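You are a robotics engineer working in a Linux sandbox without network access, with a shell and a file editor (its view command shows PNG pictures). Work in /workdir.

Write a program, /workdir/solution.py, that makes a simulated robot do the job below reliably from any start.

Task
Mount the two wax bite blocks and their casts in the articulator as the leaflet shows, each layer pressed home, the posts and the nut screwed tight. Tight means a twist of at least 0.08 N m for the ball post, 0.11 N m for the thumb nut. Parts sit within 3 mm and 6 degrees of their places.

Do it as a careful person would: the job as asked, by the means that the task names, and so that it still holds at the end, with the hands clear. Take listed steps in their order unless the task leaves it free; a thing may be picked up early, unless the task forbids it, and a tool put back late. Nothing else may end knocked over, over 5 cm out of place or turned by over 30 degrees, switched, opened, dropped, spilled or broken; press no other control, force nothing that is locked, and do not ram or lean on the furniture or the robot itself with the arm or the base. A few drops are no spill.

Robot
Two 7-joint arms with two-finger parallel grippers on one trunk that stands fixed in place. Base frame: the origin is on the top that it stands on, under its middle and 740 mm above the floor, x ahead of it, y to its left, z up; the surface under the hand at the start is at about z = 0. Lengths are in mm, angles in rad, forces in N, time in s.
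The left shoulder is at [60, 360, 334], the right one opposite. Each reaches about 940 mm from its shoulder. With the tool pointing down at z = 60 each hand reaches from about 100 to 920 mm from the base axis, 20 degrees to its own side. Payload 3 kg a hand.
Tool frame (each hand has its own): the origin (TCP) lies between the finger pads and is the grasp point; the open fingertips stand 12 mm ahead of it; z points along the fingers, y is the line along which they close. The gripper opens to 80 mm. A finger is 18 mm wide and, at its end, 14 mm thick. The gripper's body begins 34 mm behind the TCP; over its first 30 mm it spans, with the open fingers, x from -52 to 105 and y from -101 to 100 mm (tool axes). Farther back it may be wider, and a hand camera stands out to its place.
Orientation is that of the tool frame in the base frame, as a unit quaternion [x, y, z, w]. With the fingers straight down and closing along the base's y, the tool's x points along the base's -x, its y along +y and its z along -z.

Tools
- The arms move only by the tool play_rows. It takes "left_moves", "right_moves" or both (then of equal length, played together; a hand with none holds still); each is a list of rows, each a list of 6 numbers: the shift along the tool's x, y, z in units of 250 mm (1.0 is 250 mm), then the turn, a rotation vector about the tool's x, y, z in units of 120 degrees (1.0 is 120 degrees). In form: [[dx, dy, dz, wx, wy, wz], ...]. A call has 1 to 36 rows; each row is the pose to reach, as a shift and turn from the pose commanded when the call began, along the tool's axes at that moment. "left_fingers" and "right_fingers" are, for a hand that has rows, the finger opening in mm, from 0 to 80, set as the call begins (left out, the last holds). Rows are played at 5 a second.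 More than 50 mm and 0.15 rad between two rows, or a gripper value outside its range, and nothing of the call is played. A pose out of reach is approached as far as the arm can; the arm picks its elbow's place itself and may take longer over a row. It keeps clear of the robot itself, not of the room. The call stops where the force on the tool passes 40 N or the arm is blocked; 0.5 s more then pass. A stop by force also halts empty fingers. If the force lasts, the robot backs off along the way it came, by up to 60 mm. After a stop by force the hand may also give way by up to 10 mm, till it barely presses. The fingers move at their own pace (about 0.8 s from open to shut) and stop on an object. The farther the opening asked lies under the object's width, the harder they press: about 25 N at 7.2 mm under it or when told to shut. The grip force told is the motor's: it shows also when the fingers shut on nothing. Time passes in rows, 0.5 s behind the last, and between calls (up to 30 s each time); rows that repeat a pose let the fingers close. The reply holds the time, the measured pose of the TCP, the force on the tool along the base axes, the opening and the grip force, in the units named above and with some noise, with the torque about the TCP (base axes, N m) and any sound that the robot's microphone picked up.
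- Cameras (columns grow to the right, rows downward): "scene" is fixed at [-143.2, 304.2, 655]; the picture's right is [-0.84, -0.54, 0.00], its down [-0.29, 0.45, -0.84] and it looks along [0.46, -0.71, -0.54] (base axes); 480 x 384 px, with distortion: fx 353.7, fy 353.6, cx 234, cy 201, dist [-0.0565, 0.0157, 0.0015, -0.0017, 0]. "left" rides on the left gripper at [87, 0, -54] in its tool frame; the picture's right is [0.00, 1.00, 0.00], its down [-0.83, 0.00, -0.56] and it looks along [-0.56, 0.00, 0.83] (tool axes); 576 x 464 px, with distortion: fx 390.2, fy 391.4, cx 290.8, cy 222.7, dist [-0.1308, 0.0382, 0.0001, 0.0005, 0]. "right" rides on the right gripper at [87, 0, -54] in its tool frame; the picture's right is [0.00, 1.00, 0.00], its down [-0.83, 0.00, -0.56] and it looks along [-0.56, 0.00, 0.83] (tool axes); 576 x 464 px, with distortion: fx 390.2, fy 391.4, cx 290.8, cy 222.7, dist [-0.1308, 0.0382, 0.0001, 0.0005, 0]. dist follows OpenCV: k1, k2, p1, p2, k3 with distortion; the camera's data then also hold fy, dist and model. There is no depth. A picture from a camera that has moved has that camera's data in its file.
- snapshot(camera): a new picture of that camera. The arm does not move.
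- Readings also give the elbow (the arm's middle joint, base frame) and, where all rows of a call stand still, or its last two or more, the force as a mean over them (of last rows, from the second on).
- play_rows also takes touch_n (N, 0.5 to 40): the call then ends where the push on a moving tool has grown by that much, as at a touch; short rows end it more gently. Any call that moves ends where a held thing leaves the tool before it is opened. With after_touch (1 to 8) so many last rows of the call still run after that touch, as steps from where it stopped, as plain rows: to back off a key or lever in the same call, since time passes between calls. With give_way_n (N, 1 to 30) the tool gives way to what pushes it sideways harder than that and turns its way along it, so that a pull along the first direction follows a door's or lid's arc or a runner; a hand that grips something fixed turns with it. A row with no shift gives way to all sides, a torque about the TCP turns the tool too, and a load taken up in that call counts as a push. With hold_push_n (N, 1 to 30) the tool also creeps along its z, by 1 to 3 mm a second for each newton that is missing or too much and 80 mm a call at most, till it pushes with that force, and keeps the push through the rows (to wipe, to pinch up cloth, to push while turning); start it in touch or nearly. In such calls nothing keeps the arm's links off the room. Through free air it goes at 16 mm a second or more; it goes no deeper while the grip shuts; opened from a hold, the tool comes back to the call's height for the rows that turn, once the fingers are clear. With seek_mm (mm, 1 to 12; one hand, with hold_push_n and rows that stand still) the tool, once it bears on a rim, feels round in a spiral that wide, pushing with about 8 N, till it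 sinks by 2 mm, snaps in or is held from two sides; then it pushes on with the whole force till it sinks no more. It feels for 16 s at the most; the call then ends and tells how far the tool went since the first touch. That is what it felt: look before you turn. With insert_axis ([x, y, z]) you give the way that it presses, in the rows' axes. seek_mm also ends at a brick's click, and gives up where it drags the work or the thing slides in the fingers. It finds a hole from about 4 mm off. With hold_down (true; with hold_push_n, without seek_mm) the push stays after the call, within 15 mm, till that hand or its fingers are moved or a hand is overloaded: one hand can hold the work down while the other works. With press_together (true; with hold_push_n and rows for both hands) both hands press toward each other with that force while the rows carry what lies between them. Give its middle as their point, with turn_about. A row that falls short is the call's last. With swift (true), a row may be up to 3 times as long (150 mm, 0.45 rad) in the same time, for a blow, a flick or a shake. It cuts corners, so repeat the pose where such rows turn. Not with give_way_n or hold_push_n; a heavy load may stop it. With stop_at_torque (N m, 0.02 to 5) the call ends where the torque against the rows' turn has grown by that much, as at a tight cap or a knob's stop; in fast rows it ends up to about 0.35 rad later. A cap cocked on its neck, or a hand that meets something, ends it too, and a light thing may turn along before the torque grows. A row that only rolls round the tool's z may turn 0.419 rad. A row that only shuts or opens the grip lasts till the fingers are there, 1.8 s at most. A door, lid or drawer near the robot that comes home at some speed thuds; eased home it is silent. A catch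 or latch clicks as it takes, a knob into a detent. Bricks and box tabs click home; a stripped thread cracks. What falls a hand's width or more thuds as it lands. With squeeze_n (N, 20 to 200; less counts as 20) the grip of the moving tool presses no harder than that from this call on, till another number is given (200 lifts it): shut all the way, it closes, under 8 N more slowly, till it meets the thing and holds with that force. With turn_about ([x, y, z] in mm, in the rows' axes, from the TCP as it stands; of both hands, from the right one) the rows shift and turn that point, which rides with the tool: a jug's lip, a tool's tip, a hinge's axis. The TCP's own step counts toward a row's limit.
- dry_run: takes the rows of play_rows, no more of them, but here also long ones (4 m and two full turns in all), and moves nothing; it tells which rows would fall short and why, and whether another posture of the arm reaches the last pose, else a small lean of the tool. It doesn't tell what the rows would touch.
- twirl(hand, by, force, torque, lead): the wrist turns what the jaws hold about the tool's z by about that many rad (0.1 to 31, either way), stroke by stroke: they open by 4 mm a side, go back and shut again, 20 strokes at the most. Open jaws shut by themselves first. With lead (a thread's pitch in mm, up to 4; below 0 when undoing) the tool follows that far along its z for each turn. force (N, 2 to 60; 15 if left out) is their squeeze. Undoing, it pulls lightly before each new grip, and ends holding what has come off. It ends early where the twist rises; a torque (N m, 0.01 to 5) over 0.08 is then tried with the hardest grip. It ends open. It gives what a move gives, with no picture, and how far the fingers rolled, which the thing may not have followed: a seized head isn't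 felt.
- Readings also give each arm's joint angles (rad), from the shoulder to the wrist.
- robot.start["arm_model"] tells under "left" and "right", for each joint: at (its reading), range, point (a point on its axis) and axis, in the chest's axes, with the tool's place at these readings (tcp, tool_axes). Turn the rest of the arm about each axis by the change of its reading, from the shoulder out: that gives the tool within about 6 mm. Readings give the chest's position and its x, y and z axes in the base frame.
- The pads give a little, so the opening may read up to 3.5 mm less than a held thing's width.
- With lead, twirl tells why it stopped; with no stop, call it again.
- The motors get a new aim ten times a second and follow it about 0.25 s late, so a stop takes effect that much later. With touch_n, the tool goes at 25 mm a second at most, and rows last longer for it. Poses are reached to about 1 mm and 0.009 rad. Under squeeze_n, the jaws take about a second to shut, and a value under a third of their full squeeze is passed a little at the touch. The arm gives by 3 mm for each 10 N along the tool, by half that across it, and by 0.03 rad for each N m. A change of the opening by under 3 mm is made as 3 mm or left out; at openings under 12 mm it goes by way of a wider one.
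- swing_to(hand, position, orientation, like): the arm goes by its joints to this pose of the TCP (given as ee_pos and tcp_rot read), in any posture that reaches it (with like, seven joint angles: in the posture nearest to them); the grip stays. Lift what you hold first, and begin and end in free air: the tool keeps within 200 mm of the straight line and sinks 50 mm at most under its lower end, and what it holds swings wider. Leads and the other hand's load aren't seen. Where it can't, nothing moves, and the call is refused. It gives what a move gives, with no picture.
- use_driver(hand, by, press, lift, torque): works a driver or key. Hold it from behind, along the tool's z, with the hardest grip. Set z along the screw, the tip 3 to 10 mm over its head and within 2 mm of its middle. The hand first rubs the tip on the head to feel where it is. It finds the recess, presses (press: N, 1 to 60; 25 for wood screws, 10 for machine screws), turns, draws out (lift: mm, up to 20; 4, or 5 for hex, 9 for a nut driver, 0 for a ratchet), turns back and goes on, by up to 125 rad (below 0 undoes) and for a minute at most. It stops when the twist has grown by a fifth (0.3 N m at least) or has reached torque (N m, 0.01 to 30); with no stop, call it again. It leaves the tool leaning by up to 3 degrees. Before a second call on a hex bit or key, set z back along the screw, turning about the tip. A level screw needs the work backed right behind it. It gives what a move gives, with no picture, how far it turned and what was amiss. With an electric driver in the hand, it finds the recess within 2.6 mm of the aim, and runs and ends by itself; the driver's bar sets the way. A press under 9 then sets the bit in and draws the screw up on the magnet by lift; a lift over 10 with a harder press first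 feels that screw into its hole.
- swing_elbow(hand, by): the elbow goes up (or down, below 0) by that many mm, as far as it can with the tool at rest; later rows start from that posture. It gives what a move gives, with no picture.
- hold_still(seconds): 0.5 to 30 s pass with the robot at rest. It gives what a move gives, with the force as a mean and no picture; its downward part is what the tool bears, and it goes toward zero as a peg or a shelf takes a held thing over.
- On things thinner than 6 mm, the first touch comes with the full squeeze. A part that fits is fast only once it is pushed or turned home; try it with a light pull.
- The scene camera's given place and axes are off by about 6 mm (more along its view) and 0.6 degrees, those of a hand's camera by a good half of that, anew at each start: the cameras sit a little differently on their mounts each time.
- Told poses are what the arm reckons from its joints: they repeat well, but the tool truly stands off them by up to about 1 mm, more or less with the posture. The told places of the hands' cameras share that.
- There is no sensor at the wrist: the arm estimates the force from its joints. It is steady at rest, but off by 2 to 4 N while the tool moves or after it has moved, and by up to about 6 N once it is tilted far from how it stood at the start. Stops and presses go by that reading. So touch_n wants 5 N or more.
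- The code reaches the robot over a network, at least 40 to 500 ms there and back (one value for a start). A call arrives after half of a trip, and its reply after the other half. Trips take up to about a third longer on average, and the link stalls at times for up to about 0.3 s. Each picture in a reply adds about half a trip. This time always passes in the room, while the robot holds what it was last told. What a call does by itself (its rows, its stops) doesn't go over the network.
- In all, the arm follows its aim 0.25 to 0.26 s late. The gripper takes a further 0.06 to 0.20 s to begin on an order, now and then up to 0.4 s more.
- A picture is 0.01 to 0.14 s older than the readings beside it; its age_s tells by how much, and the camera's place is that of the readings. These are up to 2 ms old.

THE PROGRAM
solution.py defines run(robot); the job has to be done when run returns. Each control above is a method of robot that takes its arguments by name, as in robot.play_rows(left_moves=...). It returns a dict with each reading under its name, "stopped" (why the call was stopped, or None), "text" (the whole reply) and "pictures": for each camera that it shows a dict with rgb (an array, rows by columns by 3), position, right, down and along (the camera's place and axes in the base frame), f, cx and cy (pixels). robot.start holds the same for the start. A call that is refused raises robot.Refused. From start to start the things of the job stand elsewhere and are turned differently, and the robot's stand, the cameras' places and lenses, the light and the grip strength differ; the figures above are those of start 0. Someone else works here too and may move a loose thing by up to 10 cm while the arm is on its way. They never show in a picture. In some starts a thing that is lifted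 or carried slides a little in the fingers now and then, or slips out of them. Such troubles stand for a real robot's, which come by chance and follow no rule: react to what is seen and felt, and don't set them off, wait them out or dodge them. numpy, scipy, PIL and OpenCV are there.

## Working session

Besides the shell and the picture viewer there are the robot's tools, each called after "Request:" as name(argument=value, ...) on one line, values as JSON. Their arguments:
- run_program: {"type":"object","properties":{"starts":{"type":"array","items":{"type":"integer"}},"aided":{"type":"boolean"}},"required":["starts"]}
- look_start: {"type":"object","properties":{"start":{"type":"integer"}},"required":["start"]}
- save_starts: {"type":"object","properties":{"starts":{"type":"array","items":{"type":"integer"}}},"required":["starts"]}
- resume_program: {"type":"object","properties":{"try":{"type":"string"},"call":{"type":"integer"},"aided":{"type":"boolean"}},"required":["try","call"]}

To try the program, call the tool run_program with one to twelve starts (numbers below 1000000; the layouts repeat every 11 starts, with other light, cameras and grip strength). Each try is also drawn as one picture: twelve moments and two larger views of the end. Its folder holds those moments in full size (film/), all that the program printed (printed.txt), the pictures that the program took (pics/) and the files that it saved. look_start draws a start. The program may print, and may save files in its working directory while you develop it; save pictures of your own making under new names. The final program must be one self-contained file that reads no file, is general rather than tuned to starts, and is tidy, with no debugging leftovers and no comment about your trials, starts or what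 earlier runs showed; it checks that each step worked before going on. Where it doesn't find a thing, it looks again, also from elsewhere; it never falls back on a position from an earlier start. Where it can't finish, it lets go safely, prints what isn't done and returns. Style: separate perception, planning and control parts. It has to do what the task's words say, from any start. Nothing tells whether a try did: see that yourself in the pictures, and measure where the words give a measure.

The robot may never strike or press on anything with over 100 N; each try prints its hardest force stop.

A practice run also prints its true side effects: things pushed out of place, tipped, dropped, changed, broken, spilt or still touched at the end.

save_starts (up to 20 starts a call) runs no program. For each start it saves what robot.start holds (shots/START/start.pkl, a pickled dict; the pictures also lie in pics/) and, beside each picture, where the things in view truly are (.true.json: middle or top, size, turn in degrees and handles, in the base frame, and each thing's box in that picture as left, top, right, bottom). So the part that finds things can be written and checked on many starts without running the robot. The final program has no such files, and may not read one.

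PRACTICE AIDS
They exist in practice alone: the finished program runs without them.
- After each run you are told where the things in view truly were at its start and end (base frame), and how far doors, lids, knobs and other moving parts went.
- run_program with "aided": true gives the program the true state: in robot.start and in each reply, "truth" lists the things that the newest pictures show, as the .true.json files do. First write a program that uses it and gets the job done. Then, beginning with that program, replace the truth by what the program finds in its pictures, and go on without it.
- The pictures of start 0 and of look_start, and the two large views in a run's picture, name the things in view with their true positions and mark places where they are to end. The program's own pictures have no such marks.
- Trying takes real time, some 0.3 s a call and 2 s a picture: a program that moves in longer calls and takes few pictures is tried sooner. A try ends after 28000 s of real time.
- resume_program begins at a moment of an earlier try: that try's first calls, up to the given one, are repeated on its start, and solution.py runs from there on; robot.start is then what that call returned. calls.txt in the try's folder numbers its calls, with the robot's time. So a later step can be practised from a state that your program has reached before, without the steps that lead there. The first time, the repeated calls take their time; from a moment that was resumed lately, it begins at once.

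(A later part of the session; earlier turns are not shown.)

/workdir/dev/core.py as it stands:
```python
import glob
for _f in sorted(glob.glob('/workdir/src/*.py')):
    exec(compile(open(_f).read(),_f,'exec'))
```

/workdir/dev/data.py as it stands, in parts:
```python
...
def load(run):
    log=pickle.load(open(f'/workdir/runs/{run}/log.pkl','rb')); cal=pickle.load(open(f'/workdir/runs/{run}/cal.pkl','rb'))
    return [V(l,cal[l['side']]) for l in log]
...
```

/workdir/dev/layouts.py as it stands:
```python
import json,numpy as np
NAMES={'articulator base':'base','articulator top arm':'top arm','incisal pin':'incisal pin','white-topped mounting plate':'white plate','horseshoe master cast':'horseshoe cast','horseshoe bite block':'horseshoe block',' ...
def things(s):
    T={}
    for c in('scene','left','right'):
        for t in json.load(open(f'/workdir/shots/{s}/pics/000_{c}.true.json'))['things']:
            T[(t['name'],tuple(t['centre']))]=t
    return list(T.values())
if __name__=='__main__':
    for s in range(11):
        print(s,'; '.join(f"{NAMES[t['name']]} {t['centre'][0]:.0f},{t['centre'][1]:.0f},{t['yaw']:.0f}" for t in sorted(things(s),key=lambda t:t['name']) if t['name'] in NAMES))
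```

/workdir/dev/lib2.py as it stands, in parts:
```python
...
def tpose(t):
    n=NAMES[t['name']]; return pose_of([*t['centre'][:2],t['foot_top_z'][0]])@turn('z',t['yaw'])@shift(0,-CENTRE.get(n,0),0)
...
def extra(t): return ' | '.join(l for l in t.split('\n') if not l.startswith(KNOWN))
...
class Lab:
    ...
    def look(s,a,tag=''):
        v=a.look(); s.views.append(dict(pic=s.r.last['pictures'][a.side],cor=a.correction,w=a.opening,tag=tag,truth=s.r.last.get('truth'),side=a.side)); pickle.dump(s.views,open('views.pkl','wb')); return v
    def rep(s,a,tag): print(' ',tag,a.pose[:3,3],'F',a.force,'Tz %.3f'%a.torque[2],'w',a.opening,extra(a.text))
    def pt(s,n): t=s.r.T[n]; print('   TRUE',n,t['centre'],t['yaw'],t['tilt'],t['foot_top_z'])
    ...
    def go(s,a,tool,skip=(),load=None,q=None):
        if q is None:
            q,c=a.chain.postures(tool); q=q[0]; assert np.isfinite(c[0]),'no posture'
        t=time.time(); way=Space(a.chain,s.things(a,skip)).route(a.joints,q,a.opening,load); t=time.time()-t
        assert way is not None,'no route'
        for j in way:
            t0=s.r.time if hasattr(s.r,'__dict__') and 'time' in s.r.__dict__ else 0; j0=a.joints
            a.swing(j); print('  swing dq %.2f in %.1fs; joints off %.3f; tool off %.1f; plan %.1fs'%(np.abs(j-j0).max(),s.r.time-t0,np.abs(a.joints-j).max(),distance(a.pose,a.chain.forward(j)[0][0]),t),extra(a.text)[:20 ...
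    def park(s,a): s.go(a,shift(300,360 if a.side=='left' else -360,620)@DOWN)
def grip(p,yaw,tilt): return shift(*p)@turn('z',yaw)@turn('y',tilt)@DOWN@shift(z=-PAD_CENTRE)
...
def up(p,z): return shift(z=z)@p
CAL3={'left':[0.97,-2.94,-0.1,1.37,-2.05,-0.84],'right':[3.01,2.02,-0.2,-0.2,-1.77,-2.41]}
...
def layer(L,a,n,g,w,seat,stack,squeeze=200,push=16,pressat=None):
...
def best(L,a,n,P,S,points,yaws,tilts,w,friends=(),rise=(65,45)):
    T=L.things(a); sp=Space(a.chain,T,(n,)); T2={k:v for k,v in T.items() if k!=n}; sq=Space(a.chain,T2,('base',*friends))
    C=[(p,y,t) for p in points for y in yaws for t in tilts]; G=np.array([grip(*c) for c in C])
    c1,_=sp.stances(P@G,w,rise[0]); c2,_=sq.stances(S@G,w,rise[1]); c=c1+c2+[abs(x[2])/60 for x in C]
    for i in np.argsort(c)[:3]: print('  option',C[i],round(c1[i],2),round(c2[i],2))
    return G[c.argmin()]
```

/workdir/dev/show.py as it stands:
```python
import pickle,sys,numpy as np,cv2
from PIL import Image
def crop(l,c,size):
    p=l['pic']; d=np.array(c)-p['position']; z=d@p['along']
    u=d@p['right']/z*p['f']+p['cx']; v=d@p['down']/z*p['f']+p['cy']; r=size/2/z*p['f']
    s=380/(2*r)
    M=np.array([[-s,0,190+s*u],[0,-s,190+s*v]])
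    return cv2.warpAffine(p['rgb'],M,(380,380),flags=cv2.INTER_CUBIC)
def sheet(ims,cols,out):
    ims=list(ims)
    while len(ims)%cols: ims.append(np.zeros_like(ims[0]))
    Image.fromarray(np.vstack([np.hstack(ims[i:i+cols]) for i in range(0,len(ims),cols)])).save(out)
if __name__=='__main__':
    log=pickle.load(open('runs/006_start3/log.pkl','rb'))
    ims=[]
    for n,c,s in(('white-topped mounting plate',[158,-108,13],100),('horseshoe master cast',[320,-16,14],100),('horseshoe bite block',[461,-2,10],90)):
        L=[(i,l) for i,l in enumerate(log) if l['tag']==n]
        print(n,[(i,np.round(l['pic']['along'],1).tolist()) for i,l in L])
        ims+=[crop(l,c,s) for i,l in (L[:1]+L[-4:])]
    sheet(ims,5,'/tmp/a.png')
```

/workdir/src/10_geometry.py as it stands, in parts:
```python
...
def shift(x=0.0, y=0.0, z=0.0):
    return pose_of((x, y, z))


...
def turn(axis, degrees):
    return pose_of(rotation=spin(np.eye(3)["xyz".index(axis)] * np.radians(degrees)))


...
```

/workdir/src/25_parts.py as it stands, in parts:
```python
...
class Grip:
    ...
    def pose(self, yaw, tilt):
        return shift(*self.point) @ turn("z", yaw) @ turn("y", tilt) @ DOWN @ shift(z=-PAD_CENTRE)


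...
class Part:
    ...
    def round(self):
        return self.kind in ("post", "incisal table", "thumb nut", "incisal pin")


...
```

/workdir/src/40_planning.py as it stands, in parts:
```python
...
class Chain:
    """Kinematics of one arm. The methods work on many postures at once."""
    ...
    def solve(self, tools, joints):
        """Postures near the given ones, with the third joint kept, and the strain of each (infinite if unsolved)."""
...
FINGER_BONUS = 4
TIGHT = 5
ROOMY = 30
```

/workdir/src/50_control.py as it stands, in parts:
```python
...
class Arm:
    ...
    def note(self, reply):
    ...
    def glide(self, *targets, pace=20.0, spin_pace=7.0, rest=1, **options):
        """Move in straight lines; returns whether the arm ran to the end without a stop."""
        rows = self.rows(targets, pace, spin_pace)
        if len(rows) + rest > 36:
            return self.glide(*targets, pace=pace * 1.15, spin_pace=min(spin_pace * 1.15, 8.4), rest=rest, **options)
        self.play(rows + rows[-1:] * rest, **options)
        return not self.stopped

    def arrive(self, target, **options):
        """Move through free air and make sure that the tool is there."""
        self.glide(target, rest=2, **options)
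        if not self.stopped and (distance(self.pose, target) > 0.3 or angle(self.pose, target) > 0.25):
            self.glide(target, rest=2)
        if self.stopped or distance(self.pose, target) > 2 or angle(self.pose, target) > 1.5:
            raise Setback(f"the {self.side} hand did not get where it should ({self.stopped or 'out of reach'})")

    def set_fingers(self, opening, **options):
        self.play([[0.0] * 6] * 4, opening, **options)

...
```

View /tmp/b.png

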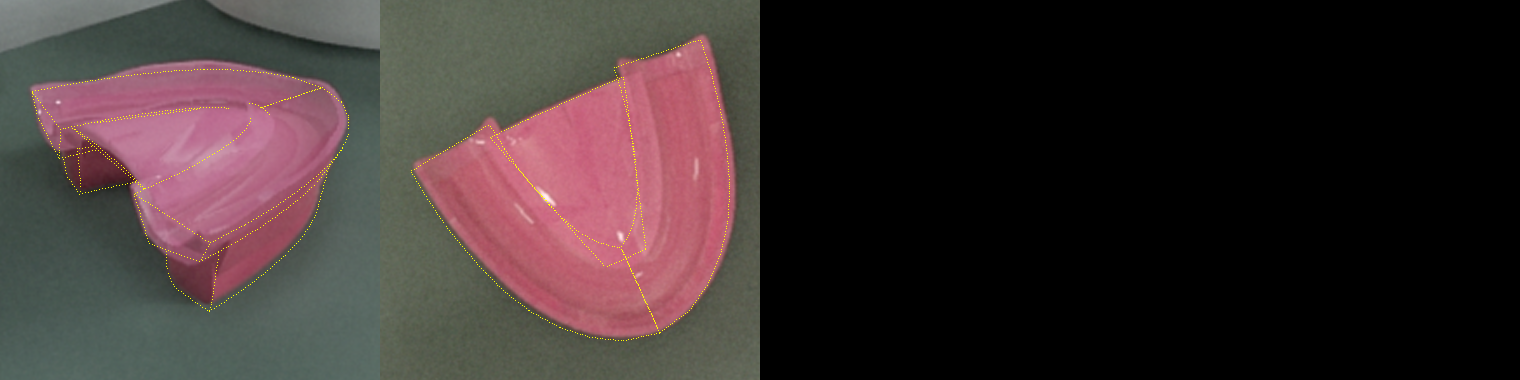

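```bash
cd /workdir; sed -i 's/^TIGHT = 5/TIGHT = 3/; s/^ROOMY = 30/ROOMY = 24/' src/40_planning.py; sed -i 's/^TI=.*/TI=(0,-8,8,-15,15,-22,22,28,34,40,46)/' /tmp/feas.py; (python3 /tmp/feas.py 0 1 2 3 4 5 > /tmp/f1.txt &  python3 /tmp/feas.py 6 7 8 9 10 > /tmp/f2.txt; wait); cat /tmp/f1.txt /tmp/f2.txt | grep -v -e "^time"
```

```text
== layout 0
white-topped p | l -- inf 2.3               | r -- inf 0.2              
horseshoe cast | l -- inf inf               | r -- inf 0.1              
horseshoe bite | l -- 0.0 inf               | r g1 y105 t 40 0.4+0.1 n 1
palate bite bl | l -- inf inf               | r -- 2.9 0.1              
keyed cast     | l -- inf 3.5               | r g0 y 90 t 28 0.6+0.7 n 1
blue-topped pl | l -- inf 3.2               | r g0 y 90 t 34 1.0+0.2 n 1
first ball pos | l -- inf inf               | r g0 y300 t-22 2.2+0.0 n10
second ball po | l -- inf 0.0               | r g0 y165 t 46 0.6+0.1 n 7
incisal table  | l -- 0.1 inf               | r -- 2.1 inf              
top arm        | l -- inf inf               | r -- inf 0.0              
thumb nut      | l g0 y 15 t-22 0.2+0.1 n 3 | r g0 y285 t 34 0.0+0.1 n11
incisal pin    | l -- inf inf               | r g0 y 30 t 46 0.0+1.8 n 5
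== layout 1
white-topped p | l g0 y 90 t  0 0.0+0.0 n 2 | r g0 y 90 t 22 0.8+0.3 n 2
horseshoe cast | l g0 y 90 t  0 0.6+0.0 n 2 | r g0 y 90 t 22 0.8+0.3 n 2
horseshoe bite | l g0 y 75 t  0 1.1+0.0 n 2 | r g1 y285 t-22 1.9+0.1 n 1
palate bite bl | l g0 y270 t-15 2.4+0.1 n 2 | r -- inf 0.1              
keyed cast     | l g1 y  0 t  0 1.5+0.0 n 2 | r g1 y180 t 28 3.2+0.1 n 1
blue-topped pl | l g1 y  0 t  0 1.1+0.0 n 2 | r g1 y180 t 40 1.0+0.1 n 1
first ball pos | l g0 y255 t-22 2.1+0.0 n11 | r g0 y 75 t-15 2.6+0.3 n 8
second ball po | l g0 y300 t 34 1.5+0.1 n 8 | r g0 y240 t 34 1.3+0.0 n 9
incisal table  | l g0 y 15 t-22 0.2+3.3 n 2 | r g0 y345 t 40 0.6+2.7 n 1
top arm        | l -- inf 0.0               | r -- inf 0.1              
thumb nut      | l g0 y240 t  0 0.0+0.0 n24 | r g0 y300 t 22 0.0+0.0 n13
incisal pin    | l g0 y 15 t -8 0.0+0.0 n15 | r g0 y 75 t 34 0.0+0.1 n11
== layout 2
white-topped p | l g1 y  0 t  0 0.0+0.0 n 2 | r g0 y 90 t 22 0.3+0.2 n 2
horseshoe cast | l g0 y270 t  0 0.1+0.0 n 2 | r g0 y 90 t 22 0.6+0.2 n 2
horseshoe bite | l g0 y 75 t  0 0.0+0.0 n 2 | r g1 y105 t 22 0.0+0.1 n 2
palate bite bl | l -- inf 0.0               | r -- inf 0.1              
keyed cast     | l g1 y180 t 28 2.8+1.3 n 2 | r g1 y180 t 28 3.6+0.1 n 1
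blue-topped pl | l g0 y270 t  0 3.6+0.0 n 2 | r g0 y 90 t 28 3.7+0.1 n 1
first ball pos | l g0 y240 t-22 2.1+0.0 n11 | r g0 y 75 t-22 4.1+0.0 n 9
second ball po | l g0 y300 t 34 1.5+0.1 n 8 | r g0 y240 t 40 2.0+0.0 n 8
incisal table  | l g0 y300 t 40 0.7+2.9 n 1 | r g0 y  0 t 40 0.6+2.9 n 1
top arm        | l -- inf 0.0               | r -- inf 0.1              
thumb nut      | l g0 y270 t  0 0.0+0.0 n24 | r g0 y330 t 22 0.0+0.0 n14
incisal pin    | l g0 y 15 t -8 0.0+0.0 n16 | r g0 y 75 t 40 0.0+0.1 n 8
== layout 3
white-topped p | l g1 y  0 t  0 0.0+0.0 n 2 | r g1 y180 t 22 0.4+0.1 n 2
horseshoe cast | l g0 y270 t  0 0.0+0.0 n 2 | r g0 y 90 t 15 0.2+0.1 n 2
horseshoe bite | l g0 y 75 t  0 0.0+0.0 n 2 | r g1 y105 t  8 0.3+0.1 n 2
palate bite bl | l g1 y270 t  0 3.6+0.0 n 2 | r g2 y180 t 46 5.4+0.1 n 2
keyed cast     | l g1 y180 t 28 3.8+1.3 n 2 | r g1 y180 t 28 3.4+0.1 n 1
blue-topped pl | l g0 y270 t 15 1.4+0.1 n 2 | r g0 y 90 t  8 2.5+0.6 n 2
first ball pos | l g0 y 45 t 15 2.4+0.0 n14 | r g0 y 75 t-22 4.7+0.0 n11
second ball po | l g0 y300 t 34 1.5+0.1 n 8 | r g0 y240 t 40 2.5+0.0 n 8
incisal table  | l g0 y  0 t-22 0.2+3.2 n 3 | r g0 y315 t 40 0.6+2.6 n 1
top arm        | l -- inf 0.0               | r -- inf 0.0              
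thumb nut      | l g0 y 60 t  0 0.0+0.0 n24 | r g0 y135 t-15 0.0+0.0 n21
incisal pin    | l g0 y195 t  8 0.0+0.0 n22 | r g0 y 75 t 22 0.0+0.1 n12
== layout 4
white-topped p | l -- 3.4 0.6               | r g0 y 90 t 46 4.3+2.3 n 1
horseshoe cast | l -- 0.6 inf               | r g0 y 90 t 28 0.8+0.1 n 1
horseshoe bite | l -- 0.0 inf               | r g0 y 75 t 28 0.1+0.0 n 1
palate bite bl | l -- inf 0.7               | r -- 3.3 0.1              
keyed cast     | l -- inf 0.6               | r -- 0.5 0.1              
blue-topped pl | l -- inf 0.6               | r g0 y 90 t 34 0.5+0.0 n 1
first ball pos | l -- inf inf               | r g0 y300 t-22 2.2+0.0 n10
second ball po | l -- inf 0.0               | r g0 y165 t 46 0.7+0.1 n 7
incisal table  | l -- 0.0 inf               | r g0 y315 t 46 2.1+4.3 n 1
top arm        | l -- inf inf               | r g0 y 90 t 46 3.9+0.2 n 1
thumb nut      | l g0 y 15 t-22 0.2+0.1 n 3 | r g0 y285 t 28 0.0+0.0 n11
incisal pin    | l -- inf inf               | r g0 y 45 t 46 0.0+0.7 n 5
== layout 5
white-topped p | l g1 y  0 t  0 0.0+0.0 n 2 | r g1 y180 t 15 0.1+0.1 n 2
horseshoe cast | l g0 y 90 t  0 0.7+0.0 n 2 | r g0 y 90 t  8 1.0+0.1 n 2
horseshoe bite | l g1 y105 t  0 0.0+0.0 n 2 | r g1 y105 t  8 0.0+0.0 n 2
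palate bite bl | l g0 y 90 t 15 0.1+0.1 n 2 | r g2 y180 t 46 2.3+0.1 n 2
keyed cast     | l g1 y  0 t  8 2.6+0.0 n 2 | r g1 y180 t 28 2.3+0.1 n 2
blue-topped pl | l g0 y 90 t -8 1.0+0.0 n 2 | r g0 y 90 t 28 0.6+0.1 n 2
first ball pos | l g0 y240 t-22 2.1+0.0 n11 | r g0 y 90 t-22 3.7+0.0 n11
second ball po | l g0 y300 t 34 1.5+0.1 n 8 | r g0 y240 t 40 2.0+0.0 n 8
incisal table  | l g0 y255 t 40 0.6+2.5 n 2 | r g0 y285 t 40 0.7+2.6 n 1
top arm        | l -- inf 0.0               | r -- inf 0.0              
thumb nut      | l g0 y315 t  0 0.0+0.0 n24 | r g0 y330 t  8 0.0+0.0 n24
incisal pin    | l g0 y 30 t -8 0.0+0.0 n23 | r g0 y 90 t 22 0.0+0.0 n12
== layout 6
white-topped p | l g0 y270 t  0 0.0+0.0 n 2 | r g0 y 90 t 28 2.0+0.1 n 2
horseshoe cast | l g0 y 90 t  0 0.0+0.0 n 2 | r g0 y 90 t 15 0.2+0.1 n 2
horseshoe bite | l g0 y 75 t  0 0.0+0.0 n 2 | r g1 y105 t 15 0.0+0.0 n 2
palate bite bl | l g0 y270 t  0 0.1+0.0 n 2 | r -- inf 0.1              
keyed cast     | l g1 y  0 t 15 3.8+0.0 n 2 | r -- 5.2 0.1              
blue-topped pl | l g1 y  0 t  0 1.1+0.0 n 2 | r g1 y180 t 34 0.6+0.1 n 1
first ball pos | l g0 y240 t-22 2.1+0.0 n11 | r g0 y 90 t-15 2.4+0.0 n11
second ball po | l g0 y 90 t 46 0.8+0.1 n 6 | r g0 y 15 t 46 1.1+0.0 n 8
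incisal table  | l g0 y 15 t-22 0.2+3.3 n 2 | r g0 y330 t 40 0.6+2.6 n 1
top arm        | l -- inf 0.0               | r -- inf 0.0              
thumb nut      | l g0 y150 t  0 0.0+0.0 n24 | r g0 y150 t-15 0.0+0.0 n18
incisal pin    | l g0 y210 t 22 0.1+0.0 n21 | r g0 y 90 t 34 0.0+0.1 n12
== layout 7
white-topped p | l g1 y  0 t  0 0.0+0.0 n 2 | r g1 y180 t 15 0.2+0.3 n 2
horseshoe cast | l g0 y 90 t  0 0.2+0.0 n 2 | r g0 y 90 t 15 0.3+0.2 n 2
horseshoe bite | l g1 y105 t  0 0.0+0.0 n 2 | r g1 y105 t 15 0.1+0.0 n 2
palate bite bl | l g0 y 90 t 28 0.7+0.1 n 2 | r g2 y180 t 46 3.0+0.1 n 1
keyed cast     | l g1 y  0 t  8 1.6+0.0 n 2 | r g1 y180 t 28 2.6+0.1 n 1
blue-topped pl | l g1 y  0 t -8 1.0+0.0 n 2 | r g1 y180 t 28 0.8+0.1 n 1
first ball pos | l g0 y240 t-22 2.1+0.0 n11 | r g0 y 90 t-22 5.0+0.0 n11
second ball po | l g0 y300 t 34 1.5+0.1 n 8 | r g0 y240 t 40 2.8+0.0 n 8
incisal table  | l g0 y 30 t-22 0.2+3.6 n 2 | r g0 y  0 t 40 0.6+2.6 n 1
top arm        | l -- inf 0.0               | r -- inf 0.0              
thumb nut      | l g0 y255 t  0 0.0+0.0 n24 | r g0 y300 t-15 0.0+0.0 n17
incisal pin    | l g0 y240 t  0 0.0+0.0 n22 | r g0 y 90 t 34 0.0+0.1 n12
== layout 8
white-topped p | l -- 2.0 1.4               | r g0 y 90 t 46 2.7+2.3 n 1
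horseshoe cast | l -- 1.0 inf               | r g0 y 90 t 28 1.2+0.1 n 1
horseshoe bite | l -- 0.0 inf               | r g0 y 75 t 22 0.5+0.4 n 1
palate bite bl | l -- inf 1.1               | r g0 y 90 t 28 0.2+0.1 n 1
keyed cast     | l -- inf 1.1               | r -- 1.6 0.0              
blue-topped pl | l -- inf 1.2               | r -- 1.1 0.0              
first ball pos | l -- inf inf               | r g0 y300 t-22 2.2+0.0 n11
second ball po | l -- inf 0.1               | r g0 y165 t 46 0.7+0.0 n 8
incisal table  | l -- 0.0 inf               | r -- 1.2 inf              
top arm        | l -- inf inf               | r -- 3.5 0.0              
thumb nut      | l g0 y 30 t-22 0.2+0.1 n 2 | r g0 y300 t 28 0.0+0.1 n11
incisal pin    | l -- inf 2.7               | r g0 y 30 t 40 0.0+2.2 n 6
== layout 9
white-topped p | l g1 y  0 t  0 0.0+0.0 n 2 | r g1 y180 t 15 0.1+0.1 n 2
horseshoe cast | l g0 y 90 t  0 0.4+0.0 n 2 | r g0 y 90 t 15 0.3+0.1 n 2
horseshoe bite | l g0 y 75 t  0 0.0+0.0 n 2 | r g1 y105 t  8 0.0+0.2 n 2
palate bite bl | l g2 y  0 t-15 0.2+0.1 n 2 | r g2 y180 t 46 3.0+0.1 n 1
keyed cast     | l g1 y  0 t  0 0.2+0.0 n 2 | r g1 y180 t 28 2.3+0.1 n 1
blue-topped pl | l g1 y  0 t  0 1.1+0.0 n 2 | r g1 y180 t  8 1.1+0.9 n 2
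first ball pos | l g0 y240 t-22 2.1+0.0 n11 | r g0 y 90 t-15 2.8+0.0 n11
second ball po | l g0 y300 t 34 1.5+0.1 n 8 | r g0 y240 t 34 1.5+0.0 n 9
incisal table  | l g0 y 60 t-22 0.2+3.2 n 2 | r g0 y 60 t 40 0.7+2.6 n 1
top arm        | l g0 y270 t 22 3.5+0.4 n 2 | r g0 y270 t 22 3.7+3.1 n 2
thumb nut      | l g0 y315 t  0 0.0+0.0 n24 | r g0 y165 t-15 0.0+0.0 n19
incisal pin    | l g0 y210 t  8 0.1+0.0 n21 | r g0 y 90 t 22 0.0+0.1 n11
== layout 10
white-topped p | l g1 y  0 t  0 0.2+0.0 n 2 | r g1 y180 t 15 0.4+0.3 n 2
horseshoe cast | l g0 y 90 t 15 0.4+0.1 n 2 | r g0 y 90 t 22 0.4+0.1 n 2
horseshoe bite | l g0 y 75 t  0 0.0+0.0 n 2 | r g1 y105 t 15 0.0+0.1 n 2
palate bite bl | l g2 y  0 t  0 0.0+0.0 n 2 | r g2 y180 t 40 2.1+0.1 n 1
keyed cast     | l g1 y180 t 28 4.4+1.3 n 2 | r g1 y180 t 28 4.8+0.1 n 1
blue-topped pl | l g1 y  0 t -8 1.0+0.0 n 2 | r g0 y 90 t 34 0.5+0.1 n 1
first ball pos | l g0 y 90 t-15 2.4+0.0 n12 | r -- inf 0.0              
second ball po | l g0 y120 t-22 2.1+0.1 n10 | r g0 y255 t 46 3.9+0.0 n 8
incisal table  | l g0 y210 t-22 0.6+3.2 n 3 | r g0 y  0 t 40 0.6+2.6 n 1
top arm        | l -- inf 0.0               | r -- inf 0.1              
thumb nut      | l g0 y120 t  0 0.0+0.0 n24 | r g0 y330 t 15 0.0+0.0 n17
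incisal pin    | l g0 y 30 t  0 0.0+0.0 n22 | r g0 y 90 t 34 0.0+0.1 n11
```

```bash
cd /workdir; cat > /tmp/k.py <<'EOF'
import sys; sys.path.insert(0,'/workdir/dev')
from lib2 import *
np.set_printoptions(precision=2)
st=pickle.load(open('shots/0/start.pkl','rb')); c=Chain(st,'right'); print(c.limits.T); print(c.rest)
rng=np.random.default_rng(0)
for z in (25,100,150):
  for r in (140,170,200,230,260,290):
    out=[]
    for yaw in (0,90,180,270):
        T=shift(60+r*np.cos(-0.5),-360+r*np.sin(-0.5),z)@turn('z',yaw)@DOWN
        N=600; q=rng.uniform(c.limits[:,0],c.limits[:,1],(N,7)); q[:,3]=rng.uniform(2,2.9,N); q[:,2]=rng.uniform(-1.6,1.6,N); q[:,1]=rng.uniform(-.5,1.5,N)
        TT=np.tile(T,(N,1,1)); q,s=c.solve(TT,q); q,s=c.solve(TT,q)
        sl=np.minimum(q-c.limits[:,0],c.limits[:,1]-q).min(1); sl[~np.isfinite(s)]=-1; i=sl.argmax(); out.append((sl[i],yaw,q[i]))
    print(z,r,[round(o[0],2) for o in out],max(out,key=lambda o:o[0])[1:])
EOF
python3 /tmp/k.py
```

```text
[[-2.86 -1.73 -2.86  0.1  -2.86 -0.58 -3.65]
 [ 2.86  1.73  2.86  3.04  2.86  3.12  2.08]]
[-1.53 -0.39 -0.02  2.48 -0.01  1.05 -1.54]
25 140 [np.float64(0.09), np.float64(0.09), np.float64(0.09), np.float64(0.08)] (90, array([-0.83,  0.25,  0.09,  2.95, -2.78,  0.06,  0.46]))
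25 170 [np.float64(0.16), np.float64(0.15), np.float64(0.15), np.float64(0.16)] (270, array([-0.27,  0.27, -0.01,  2.87,  2.7 ,  0.01, -1.4 ]))
25 200 [np.float64(0.22), np.float64(0.24), np.float64(0.23), np.float64(0.2)] (90, array([-0.37,  0.3 ,  0.09,  2.8 ,  2.6 , -0.05,  1.83]))
25 230 [np.float64(0.3), np.float64(0.24), np.float64(0.27), np.float64(0.29)] (0, array([-0.51,  0.33, -0.21,  2.73, -2.46, -0.11,  1.75]))
25 260 [np.float64(0.39), np.float64(0.37), np.float64(0.38), np.float64(0.37)] (0, array([-0.63,  0.38,  0.33,  2.65,  2.42, -0.18, -2.75]))
25 290 [np.float64(0.32), np.float64(0.31), np.float64(0.33), np.float64(0.33)] (180, array([-0.7 ,  0.43,  0.35,  2.53,  2.5 , -0.25,  0.25]))
100 140 [np.float64(0.03), np.float64(0.03), np.float64(0.03), np.float64(0.03)] (0, array([ 0.29, -0.14, -0.62,  3.  ,  2.82, -0.27, -3.15]))
100 170 [np.float64(0.11), np.float64(0.09), np.float64(0.08), np.float64(0.08)] (0, array([ 0.84, -0.14, -1.14,  2.93,  2.68, -0.3 , -3.  ]))
100 200 [np.float64(0.2), np.float64(0.2), np.float64(0.2), np.float64(0.2)] (270, array([-1.86,  0.15,  1.53,  2.84,  2.66, -0.33, -1.44]))
100 230 [np.float64(0.2), np.float64(0.2), np.float64(0.2), np.float64(0.21)] (270, array([-1.55,  0.19,  1.21,  2.75,  2.63, -0.37, -1.43]))
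100 260 [np.float64(0.15), np.float64(0.17), np.float64(0.17), np.float64(0.17)] (180, array([-1.29,  0.22,  0.92,  2.64,  2.68, -0.4 ,  0.06]))
100 290 [np.float64(0.11), np.float64(0.14), np.float64(0.14), np.float64(0.13)] (90, array([ 0.12,  0.27, -0.73,  2.54, -2.71, -0.44,  0.58]))
150 140 [np.float64(0.03), np.float64(0.03), np.float64(0.03), np.float64(0.03)] (270, array([ 0.09, -0.38, -0.42,  3.01,  2.83, -0.5 , -1.59]))
150 170 [np.float64(0.07), np.float64(0.07), np.float64(0.07), np.float64(0.07)] (0, array([ 0.26, -0.3 , -0.6 ,  2.92,  2.79, -0.5 , -3.14]))
150 200 [np.float64(0.05), np.float64(0.06), np.float64(0.07), np.float64(0.06)] (180, array([ 0.45, -0.23, -0.81,  2.82,  2.79, -0.51, -0.04]))
150 230 [np.float64(0.04), np.float64(0.05), np.float64(0.06), np.float64(0.05)] (180, array([ 0.74, -0.18, -1.12,  2.73,  2.8 , -0.52, -0.08]))
150 260 [np.float64(0.04), np.float64(-1.0), np.float64(0.04), np.float64(0.04)] (270, array([-1.98,  0.16,  1.59,  2.63,  2.82, -0.54, -1.69]))
150 290 [np.float64(0.1), np.float64(0.1), np.float64(0.1), np.float64(0.1)] (0, array([-1.61, -1.58,  1.48,  2.93,  1.48,  1.6 , -1.4 ]))
```

```bash
cd /workdir; cat > solution.py <<'EOF'
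import sys; sys.path.insert(0,'/workdir/dev')
from lib2 import *
def run(robot):
    L=Lab(robot,CAL3); l,r=L.arms['left'],L.arms['right']; l.set_fingers(80); r.note(L.r.last); L.r.snapshot(camera='scene')
    stack=[('white plate',shift(0,0,13)),('horseshoe cast',shift(0,0,33.3)),('horseshoe block',shift(0,-7.4,54.2))]
    B=tpose(L.r.T['base']); TI=(0,-8,8,-15,15,22,28,34,40)
    n='palate block'; seat=shift(0,-7.4,74.5)
    g=best(L,l,n,tpose(L.r.T[n]),B@seat,[(0,8,13),(0,5,13)],(90,270),TI,76,[s[0] for s in stack])
    layer(L,l,n,g,76,seat,stack,push=12,squeeze=20)
    n='keyed cast'; seat=shift(0,0,88)
    g=best(L,l,n,tpose(L.r.T[n]),B@seat,[(0,-1,16)],(0,180),TI,75,[s[0] for s in stack])
    layer(L,l,n,g,75,seat,stack,push=22)
    n='blue plate'; seat=shift(0,0,109.5)
    g=best(L,l,n,tpose(L.r.T[n]),B@seat,[(0,0,14)],(0,90,180,270),TI,80,[s[0] for s in stack])
    layer(L,l,n,g,80,seat,stack,push=22)
EOF
```

```text
(no output)
```

Request:
resume_program(try="011_start3", call=119, aided=true)

```text
start 3: the program crashed; ended at 178 s after 3 calls; force stops 0; side effects: none; picture: runs/016_start3/film.png
truly, at the start (base frame, mm): articulator base middle [302.0, -163.0, 12.0], turned -96.0 degrees; articulator top arm middle [475.0, -162.0, 9.0], turned 0.0 degrees; incisal pin middle [346.0, -383.0, 69.0], turned -81.0 degrees; white-topped mounting plate middle [158.0, -108.0, 13.0], turned -81.0 degrees; horseshoe master cast middle [320.0, -16.0, 14.0], turned -98.0 degrees; horseshoe bite block middle [461.0, -2.0, 10.0], turned -78.0 degrees; palate bite block middle [212.0, -298.0, 10.0], turned -100.0 degrees; keyed master cast middle [343.0, -299.0, 13.0], turned -88.0 degrees; blue-topped mounting plate middle [477.0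, -305.0, 19.0], turned -71.0 degrees; ball post middle [241.0, -399.0, 64.0], turned 99.0 degrees; ball post middle [295.0, -390.0, 64.0], turned 99.0 degrees; incisal table middle [138.0, 9.0, 7.0], turned 115.0 degrees; thumb nut middle [430.0, 64.0, 8.0], turned 90.0 degrees; post holder middle [295.0, -390.0, 17.0], turned -81.0 degrees; bite leaflet middle [642.0, -160.0, 133.0], turned -90.0 degrees; orange towel middle [251.0, -583.0, 18.0], its own corners [[272.0, -569.0, 3.0], [321.0, -685.0, 12.0], [185.0, -613.0, 6.0], [235.0, -440.0, 3.0]], 34% lying open
truly, at the end (base frame, mm): articulator base middle [302.0, -163.0, 12.0], turned -96.0 degrees; articulator top arm middle [475.0, -162.0, 9.0], turned 0.0 degrees; incisal pin middle [346.0, -383.0, 69.0], turned -81.0 degrees; white-topped mounting plate middle [307.0, -164.0, 26.0], turned -96.0 degrees; horseshoe master cast middle [306.0, -163.0, 47.0], turned -95.0 degrees; horseshoe bite block middle [300.0, -163.0, 64.0], turned -96.0 degrees; palate bite block middle [212.0, -298.0, 10.0], turned -100.0 degrees; keyed master cast middle [343.0, -299.0, 13.0], turned -88.0 degrees; blue-topped mounting plate middle [477.0, -305.0, 19.0], turned -71.0 degrees; ball post middle [241.0, -399.0, 64.0], turned 99.0 degrees; ball post middle [295.0, -390.0, 64.0], turned 99.0 degrees; incisal table middle [138.0, 9.0, 7.0], turned 115.0 degrees; post holder middle [295.0, -390.0, 17.0], turned -81.0 degrees; blue stone cast middle [244.0, 130.0, 11.0], turned -95.0 degrees; bite leaflet middle [642.0, -160.0, 133.0], turned -90.0 degrees; flask bottom middle [245.0, 255.0, 15.0], turned -86.0 degrees
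  option ((0, 8, 13), 90, 0) inf 0.0
  option ((0, 8, 13), 90, -8) inf 0.05
  option ((0, 8, 13), 90, 8) inf 0.04
===== palate block
Traceback (most recent call last):
  File "solution.py", line 9, in run
    layer(L,l,n,g,76,seat,stack,push=12,squeeze=20)
    ~~~~~^^^^^^^^^^^^^^^^^^^^^^^^^^^^^^^^^^^^^^^^^^
  File "/workdir/dev/lib2.py", line 88, in layer
    H=pick(L,a,n,g,w,squeeze); H,B=aim(L,a,n,H,seat,stack); S=B@seat
  File "/workdir/dev/lib2.py", line 73, in pick
    L.go(a,up(P@g,65)); v=L.look(a,'pick '+n)
    ~~~~^^^^^^^^^^^^^^
  File "/workdir/dev/lib2.py", line 52, in go
    a.swing(j); print('  swing dq %.2f in %.1fs; joints off %.3f; tool off %.1f; plan %.1fs'%(np.abs(j-j0).max(),s.r.time-t0,np.abs(a.joints-j).max(),distance(a.pose,a.chain.forward(j)[0][0]),t),extra(a.text)[:200])
    ~~~~~~~^^^
  File "/workdir/src/50_control.py", line 77, in swing
    raise Setback(f"the {self.side} arm cannot swing there ({refusal})") from None
core.Setback: the left arm cannot swing there (it found no way there; nothing moved)
```

```bash
cd /workdir; cat > solution.py <<'EOF'
import sys; sys.path.insert(0,'/workdir/dev')
from lib2 import *
def run(robot):
    L=Lab(robot); l,r=L.arms['left'],L.arms['right']; L.r.snapshot(camera='scene')
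    L.park(l); 
    L.go(r,shift(400,-460,400)@turn('z',180)@DOWN); L.look(r,'top')
    B=tpose(L.r.T['base']); 
    g=B@grip((0,-50,11),90,32)
    L.go(r,up(g,60)); r.arrive(g,pace=10); F0=r.force; r.set_fingers(0); r.set_fingers(0); L.rep(r,'grip')
    r.glide(up(r.pose,5),pace=2); L.rep(r,'lift'); r.glide(up(r.pose,10),pace=2); L.rep(r,'lift'); L.look(r); L.pt('base')
    r.glide(up(r.pose,-13),pace=2); L.rep(r,'down')
    for i in range(3):
        r.glide(shift(19,0,0)@r.pose,pace=4); L.rep(r,'drag')
    r.glide(up(r.pose,-2),pace=2); r.set_fingers(80); r.glide(up(r.pose,80)); L.look(r); L.pt('base')
    L.go(r,shift(400,-640,500)@turn('z',90)@DOWN); L.look(r,'top')
    L.go(r,shift(300,-250,500)@turn('z',180)@DOWN); L.look(r,'top')
EOF
```

```text
(no output)
```

Request:
run_program(starts=[0], aided=true)

```text
start 0: the program crashed; ended at 8 s after 4 calls; force stops 0; side effects: none; picture: runs/017_start0/film.png
truly, at the start (base frame, mm): articulator base middle [262.0, -453.0, 12.0], turned -86.0 degrees; articulator top arm middle [475.0, -462.0, 9.0], turned 0.0 degrees; incisal pin middle [270.0, -672.0, 69.0], turned -90.0 degrees; white-topped mounting plate middle [184.0, -316.0, 13.0], turned -89.0 degrees; horseshoe master cast middle [315.0, -329.0, 14.0], turned -90.0 degrees; horseshoe bite block middle [400.0, -329.0, 10.0], turned -84.0 degrees; palate bite block middle [239.0, -591.0, 10.0], turned -95.0 degrees; keyed master cast middle [336.0, -592.0, 13.0], turned -76.0 degrees; blue-topped mounting plate middle [434.0, -611.0, 19.0], turned -103.0 degrees; ball post middle [163.0, -673.0, 64.0], turned 90.0 degrees; ball post middle [218.0, -672.0, 64.0], turned 90.0 degrees; incisal table middle [155.0,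 -234.0, 7.0], turned 80.0 degrees; thumb nut middle [301.0, -236.0, 8.0], turned 99.0 degrees; flasking leaflet middle [642.0, 145.0, 133.0], turned -90.0 degrees; flask lid middle [490.0, -30.0, 6.0], turned -90.0 degrees; clamp spring middle [491.0, 90.0, 21.0], turned -90.0 degrees
truly, at the end (base frame, mm): articulator base middle [262.0, -453.0, 12.0], turned -86.0 degrees; articulator top arm middle [475.0, -462.0, 9.0], turned 0.0 degrees; incisal pin middle [270.0, -672.0, 69.0], turned -90.0 degrees; white-topped mounting plate middle [184.0, -316.0, 13.0], turned -89.0 degrees; horseshoe master cast middle [315.0, -329.0, 14.0], turned -90.0 degrees; horseshoe bite block middle [400.0, -329.0, 10.0], turned -84.0 degrees; palate bite block middle [239.0, -591.0, 10.0], turned -95.0 degrees; keyed master cast middle [336.0, -592.0, 13.0], turned -76.0 degrees; blue-topped mounting plate middle [434.0, -611.0, 19.0], turned -103.0 degrees; ball post middle [163.0, -673.0, 64.0], turned 90.0 degrees; ball post middle [218.0, -672.0, 64.0], turned 90.0 degrees; incisal table middle [155.0, -234.0, 7.0], turned 80.0 degrees; thumb nut middle [301.0, -236.0, 8.0], turned 99.0 degrees; bite leaflet middle [642.0, -460.0, 133.0], turned -90.0 degrees
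  swing dq 1.21 in 3.5s; joints off 0.003; tool off 0.5; plan 0.2s 
  swing dq 1.87 in 4.2s; joints off 0.010; tool off 0.4; plan 0.0s 
Traceback (most recent call last):
  File "solution.py", line 9, in run
    L.go(r,up(g,60)); r.arrive(g,pace=10); F0=r.force; r.set_fingers(0); r.set_fingers(0); L.rep(r,'grip')
    ~~~~^^^^^^^^^^^^
  File "/workdir/dev/lib2.py", line 47, in go
    q,c=a.chain.postures(tool); q=q[0]; assert np.isfinite(c[0]),'no posture'
                                               ~~~~~~~~~~~^^^^^^
AssertionError: no posture
```

```bash
cd /workdir; sed -i "s/g=B@grip((0,-50,11),90,32)/g=B@best(L,r,'base',B,shift(57,0,0)@B,[(0,-42,11)],(90,270),(20,25,30,35,40,45),80)/" solution.py
```

```text
(no output)
```

Request:
run_program(starts=[0], aided=true)

```text
start 0: the program crashed; ended at 16 s after 6 calls; force stops 1, the hardest at 84 N; side effects: none; picture: runs/018_start0/film.png
truly, at the start (base frame, mm): articulator base middle [262.0, -453.0, 12.0], turned -86.0 degrees; articulator top arm middle [475.0, -462.0, 9.0], turned 0.0 degrees; incisal pin middle [270.0, -672.0, 69.0], turned -90.0 degrees; white-topped mounting plate middle [184.0, -316.0, 13.0], turned -89.0 degrees; horseshoe master cast middle [315.0, -329.0, 14.0], turned -90.0 degrees; horseshoe bite block middle [400.0, -329.0, 10.0], turned -84.0 degrees; palate bite block middle [239.0, -591.0, 10.0], turned -95.0 degrees; keyed master cast middle [336.0, -592.0, 13.0], turned -76.0 degrees; blue-topped mounting plate middle [434.0, -611.0, 19.0], turned -103.0 degrees; ball post middle [163.0, -673.0, 64.0], turned 90.0 degrees; ball post middle [218.0, -672.0, 64.0], turned 90.0 degrees; incisal table middle [155.0, -234.0, 7.0], turned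 80.0 degrees; thumb nut middle [301.0, -236.0, 8.0], turned 99.0 degrees; flasking leaflet middle [642.0, 145.0, 133.0], turned -90.0 degrees; flask lid middle [490.0, -30.0, 6.0], turned -90.0 degrees; clamp spring middle [491.0, 90.0, 21.0], turned -90.0 degrees
truly, at the end (base frame, mm): articulator base middle [262.0, -453.0, 12.0], turned -86.0 degrees; bite leaflet middle [642.0, -460.0, 133.0], turned -90.0 degrees
  swing dq 1.21 in 3.5s; joints off 0.003; tool off 0.9; plan 0.2s 
  swing dq 1.87 in 4.2s; joints off 0.008; tool off 0.2; plan 0.0s 
  option ((0, -42, 11), 90, 35) 4.44 2.73
  option ((0, -42, 11), 90, 20) inf 2.22
  option ((0, -42, 11), 90, 25) inf 1.87
  swing dq 2.98 in 5.7s; joints off 0.141; tool off 0.3; plan 0.1s 
Traceback (most recent call last):
  File "solution.py", line 9, in run
    L.go(r,up(g,60)); r.arrive(g,pace=10); F0=r.force; r.set_fingers(0); r.set_fingers(0); L.rep(r,'grip')
                      ~~~~~~~~^^^^^^^^^^^
  File "/workdir/src/50_control.py", line 66, in arrive
    raise Setback(f"the {self.side} hand did not get where it should ({self.stopped or 'out of reach'})")
core.Setback: the right hand did not get where it should (stopped in row 8 (right hand): the force on the tool passed its limit at 84 N (the readings are from after the stop); the commanded pose is now the measured one)
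```

View /workdir/runs/018_start0/film.png

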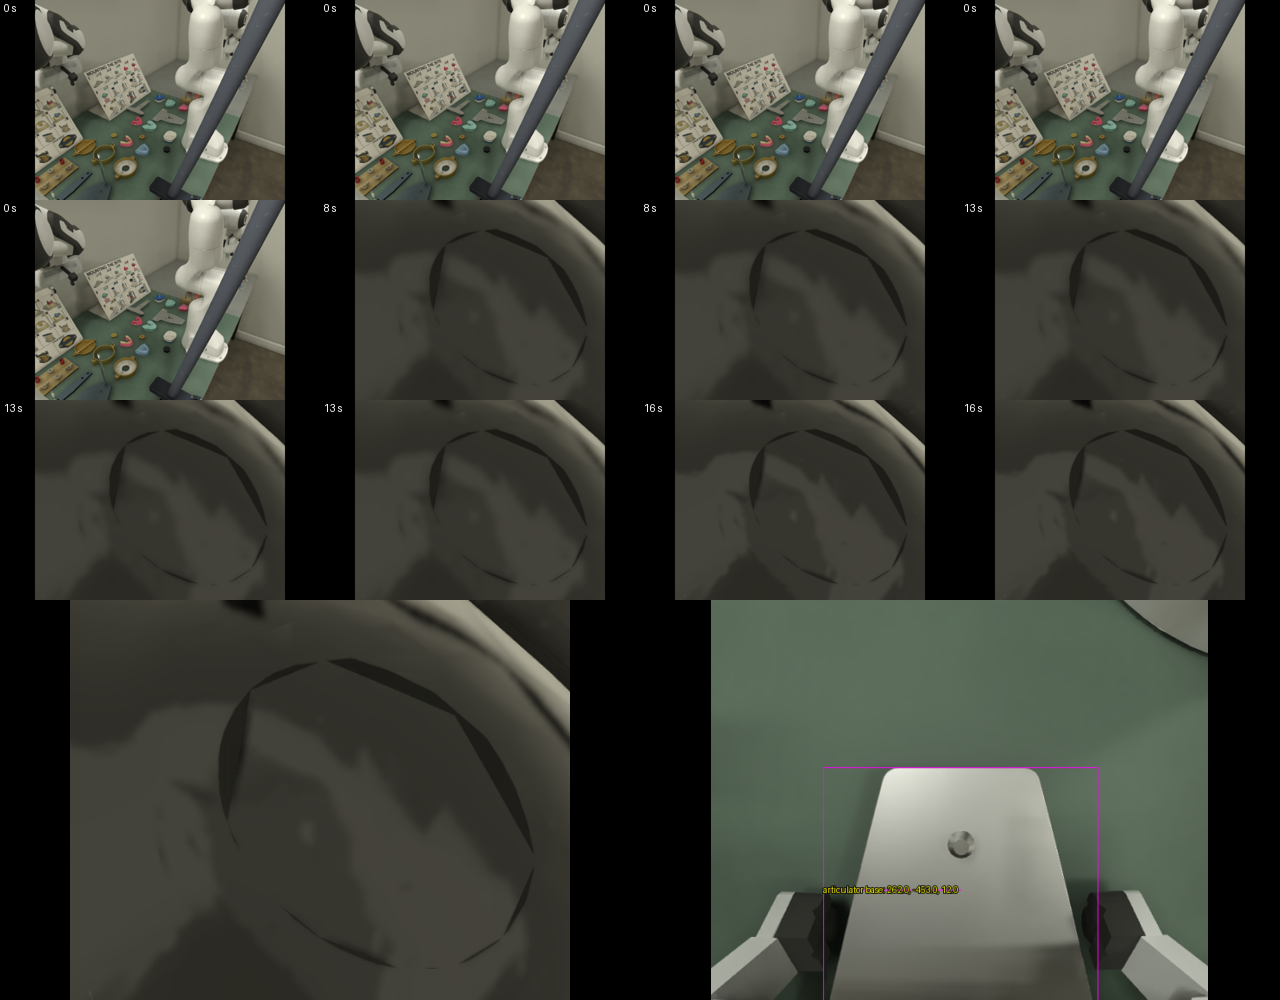

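```bash
cd /workdir; cat runs/018_start0/calls.txt; ls runs/018_start0/pics
```

```text
1 0.2 s snapshot
2 3.5 s swing_to
3 7.7 s swing_to
4 8.0 s snapshot
5 13.4 s swing_to
6 15.7 s play_rows
000_left.json
000_left.png
000_right.json
000_right.png
000_scene.json
000_scene.png
001_scene.json
001_scene.png
005_right.json
005_right.png
```

```bash
cd /workdir; cat > solution.py <<'EOF'
import sys; sys.path.insert(0,'/workdir/dev')
from lib2 import *
def run(robot):
    L=Lab(robot); l,r=L.arms['left'],L.arms['right']; L.look(r)
    B=tpose(L.r.T['base']); 
    g=B@grip((0,-42,11),90,35); np.set_printoptions(precision=2)
    r.arrive(up(g,12),pace=10); F0=r.force
    for z in range(10,-1,-1):
        r.glide(up(g,z),rest=2); print(z,r.pose[2,3]-g[2,3],r.force-F0,r.joints,extra(r.text))
        if np.linalg.norm(r.force-F0)>6: break
    r.glide(up(r.pose,2.5),rest=2); L.look(r)
    r.set_fingers(0); r.set_fingers(0); L.rep(r,'grip')
    r.glide(up(r.pose,5),pace=2); L.rep(r,'lift'); r.glide(up(r.pose,10),pace=2); L.rep(r,'lift'); L.look(r); L.pt('base')
    r.glide(up(r.pose,-13),pace=2); L.rep(r,'down')
    for i in range(3):
        r.glide(shift(19,0,0)@r.pose,pace=4); L.rep(r,'drag')
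    r.glide(up(r.pose,-1),pace=2); r.set_fingers(80); r.glide(up(r.pose,80)); L.look(r); L.pt('base')
    L.go(r,shift(400,-640,500)@turn('z',90)@DOWN); L.look(r,'top')
    L.go(r,shift(350,-250,500)@turn('z',180)@DOWN); L.look(r,'top')
EOF
```

```text
(no output)
```

Request:
resume_program(try="018_start0", call=5, aided=true)

```text
start 0: the program ran to its end; ended at 66 s after 33 calls; force stops 0; side effects: none; picture: runs/019_start0/film.png
truly, at the start (base frame, mm): articulator base middle [262.0, -453.0, 12.0], turned -86.0 degrees; articulator top arm middle [475.0, -462.0, 9.0], turned 0.0 degrees; incisal pin middle [270.0, -672.0, 69.0], turned -90.0 degrees; white-topped mounting plate middle [184.0, -316.0, 13.0], turned -89.0 degrees; horseshoe master cast middle [315.0, -329.0, 14.0], turned -90.0 degrees; horseshoe bite block middle [400.0, -329.0, 10.0], turned -84.0 degrees; palate bite block middle [239.0, -591.0, 10.0], turned -95.0 degrees; keyed master cast middle [336.0, -592.0, 13.0], turned -76.0 degrees; blue-topped mounting plate middle [434.0, -611.0, 19.0], turned -103.0 degrees; ball post middle [163.0, -673.0, 64.0], turned 90.0 degrees; ball post middle [218.0, -672.0, 64.0], turned 90.0 degrees; incisal table middle [155.0, -234.0, 7.0], turned 80.0 degrees; thumb nut middle [301.0, -236.0, 8.0], turned 99.0 degrees; flasking leaflet middle [642.0, 145.0, 133.0], turned -90.0 degrees; flask lid middle [490.0, -30.0, 6.0], turned -90.0 degrees; clamp spring middle [491.0, 90.0, 21.0], turned -90.0 degrees
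truly, at the end (base frame, mm): articulator base middle [321.0, -452.0, 12.0], turned -86.0 degrees; articulator top arm middle [475.0, -462.0, 9.0], turned 0.0 degrees; incisal pin middle [270.0, -672.0, 69.0], turned -90.0 degrees; white-topped mounting plate middle [184.0, -316.0, 13.0], turned -89.0 degrees; horseshoe master cast middle [315.0, -329.0, 14.0], turned -90.0 degrees; horseshoe bite block middle [400.0, -329.0, 10.0], turned -84.0 degrees; palate bite block middle [239.0, -591.0, 10.0], turned -95.0 degrees; keyed master cast middle [336.0, -592.0, 13.0], turned -76.0 degrees; blue-topped mounting plate middle [434.0, -611.0, 19.0], turned -103.0 degrees; ball post middle [163.0, -673.0, 64.0], turned 90.0 degrees; ball post middle [218.0, -672.0, 64.0], turned 90.0 degrees; incisal table middle [155.0, -234.0, 7.0], turned 80.0 degrees; thumb nut middle [301.0, -236.0, 8.0], turned 99.0 degrees
10 9.842543867133024 [ 0.4  1.1 -0.3] [-0.23  0.21 -0.15  2.93 -0.4   0.61 -0.06] 
9 8.942543867133022 [0.1 1.4 0. ] [-0.23  0.21 -0.15  2.93 -0.41  0.6  -0.05] 
8 7.942543867133022 [0.1 1.1 0.5] [-0.23  0.22 -0.15  2.92 -0.39  0.6  -0.05] 
7 7.042543867133023 [0.7 0.  1.1] [-0.23  0.22 -0.15  2.93 -0.41  0.59 -0.05] 
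6 5.842543867133024 [1.3 0.3 1.3] [-0.23  0.23 -0.15  2.92 -0.41  0.59 -0.05] 
5 5.042543867133023 [ 1.3 -0.4  0.9] [-0.23  0.23 -0.15  2.92 -0.41  0.59 -0.05] 
4 4.142543867133025 [1.3 0.7 0.6] [-0.23  0.23 -0.15  2.92 -0.41  0.59 -0.05] 
3 3.342543867133024 [2.2 0.1 0.5] [-0.23  0.24 -0.15  2.92 -0.4   0.58 -0.05] 
2 1.7425438671330227 [ 2.5 -0.1  1.6] [-0.23  0.25 -0.15  2.92 -0.41  0.58 -0.04] 
1 1.7425438671330227 [4.4 0.1 4. ] [-0.23  0.25 -0.15  2.92 -0.41  0.57 -0.04] 
0 1.7425438671330227 [3.4 2.6 8.7] [-0.23  0.25 -0.15  2.92 -0.41  0.58 -0.04] 
  grip [ 226.2 -455.5   15.3] F [-1.4  6.6 14.5] Tz 0.070 w 73.4 
  lift [ 226.3 -455.6   18.7] F [ 0.   0.4 -3.1] Tz -0.240 w 73.1 
  lift [ 225.4 -455.4   28.5] F [-0.1  1.1 -4.2] Tz -0.040 w 73.1 
   TRUE base [262.0, -453.0, 21.0] -86.0 7 [-1.0, 43.0]
  down [ 226.  -455.    16.2] F [-1.4  1.6 -0.9] Tz 0.030 w 72.8 
  drag [ 243.7 -454.6   17.1] F [-4.7 -1.6 -1.4] Tz -0.200 w 72.2 
  drag [ 262.8 -455.1   17.6] F [-6.9 -0.1  1.7] Tz -0.180 w 72.2 
  drag [ 281.9 -455.1   17.8] F [-6.6  2.1  8.5] Tz -0.240 w 72.2 
   TRUE base [321.0, -452.0, 12.0] -86.0 0 [0.0, 23.0]
  swing dq 2.11 in 4.7s; joints off 0.059; tool off 0.6; plan 0.2s 
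  swing dq 0.99 in 3.2s; joints off 0.012; tool off 0.6; plan 0.0s
```

```bash
cd /workdir; cat > /tmp/o.py <<'EOF'
import sys; sys.path.insert(0,'/workdir/dev')
from shapes import *
V=pickle.load(open('runs/019_start0/views.pkl','rb'))[-2:]+pickle.load(open('runs/018_start0/views.pkl','rb'))[:1]
sheet([l['pic']['rgb'] for l in V],3,'/tmp/a.png')
EOF
python3 /tmp/o.py
```

```text
(no output)
```

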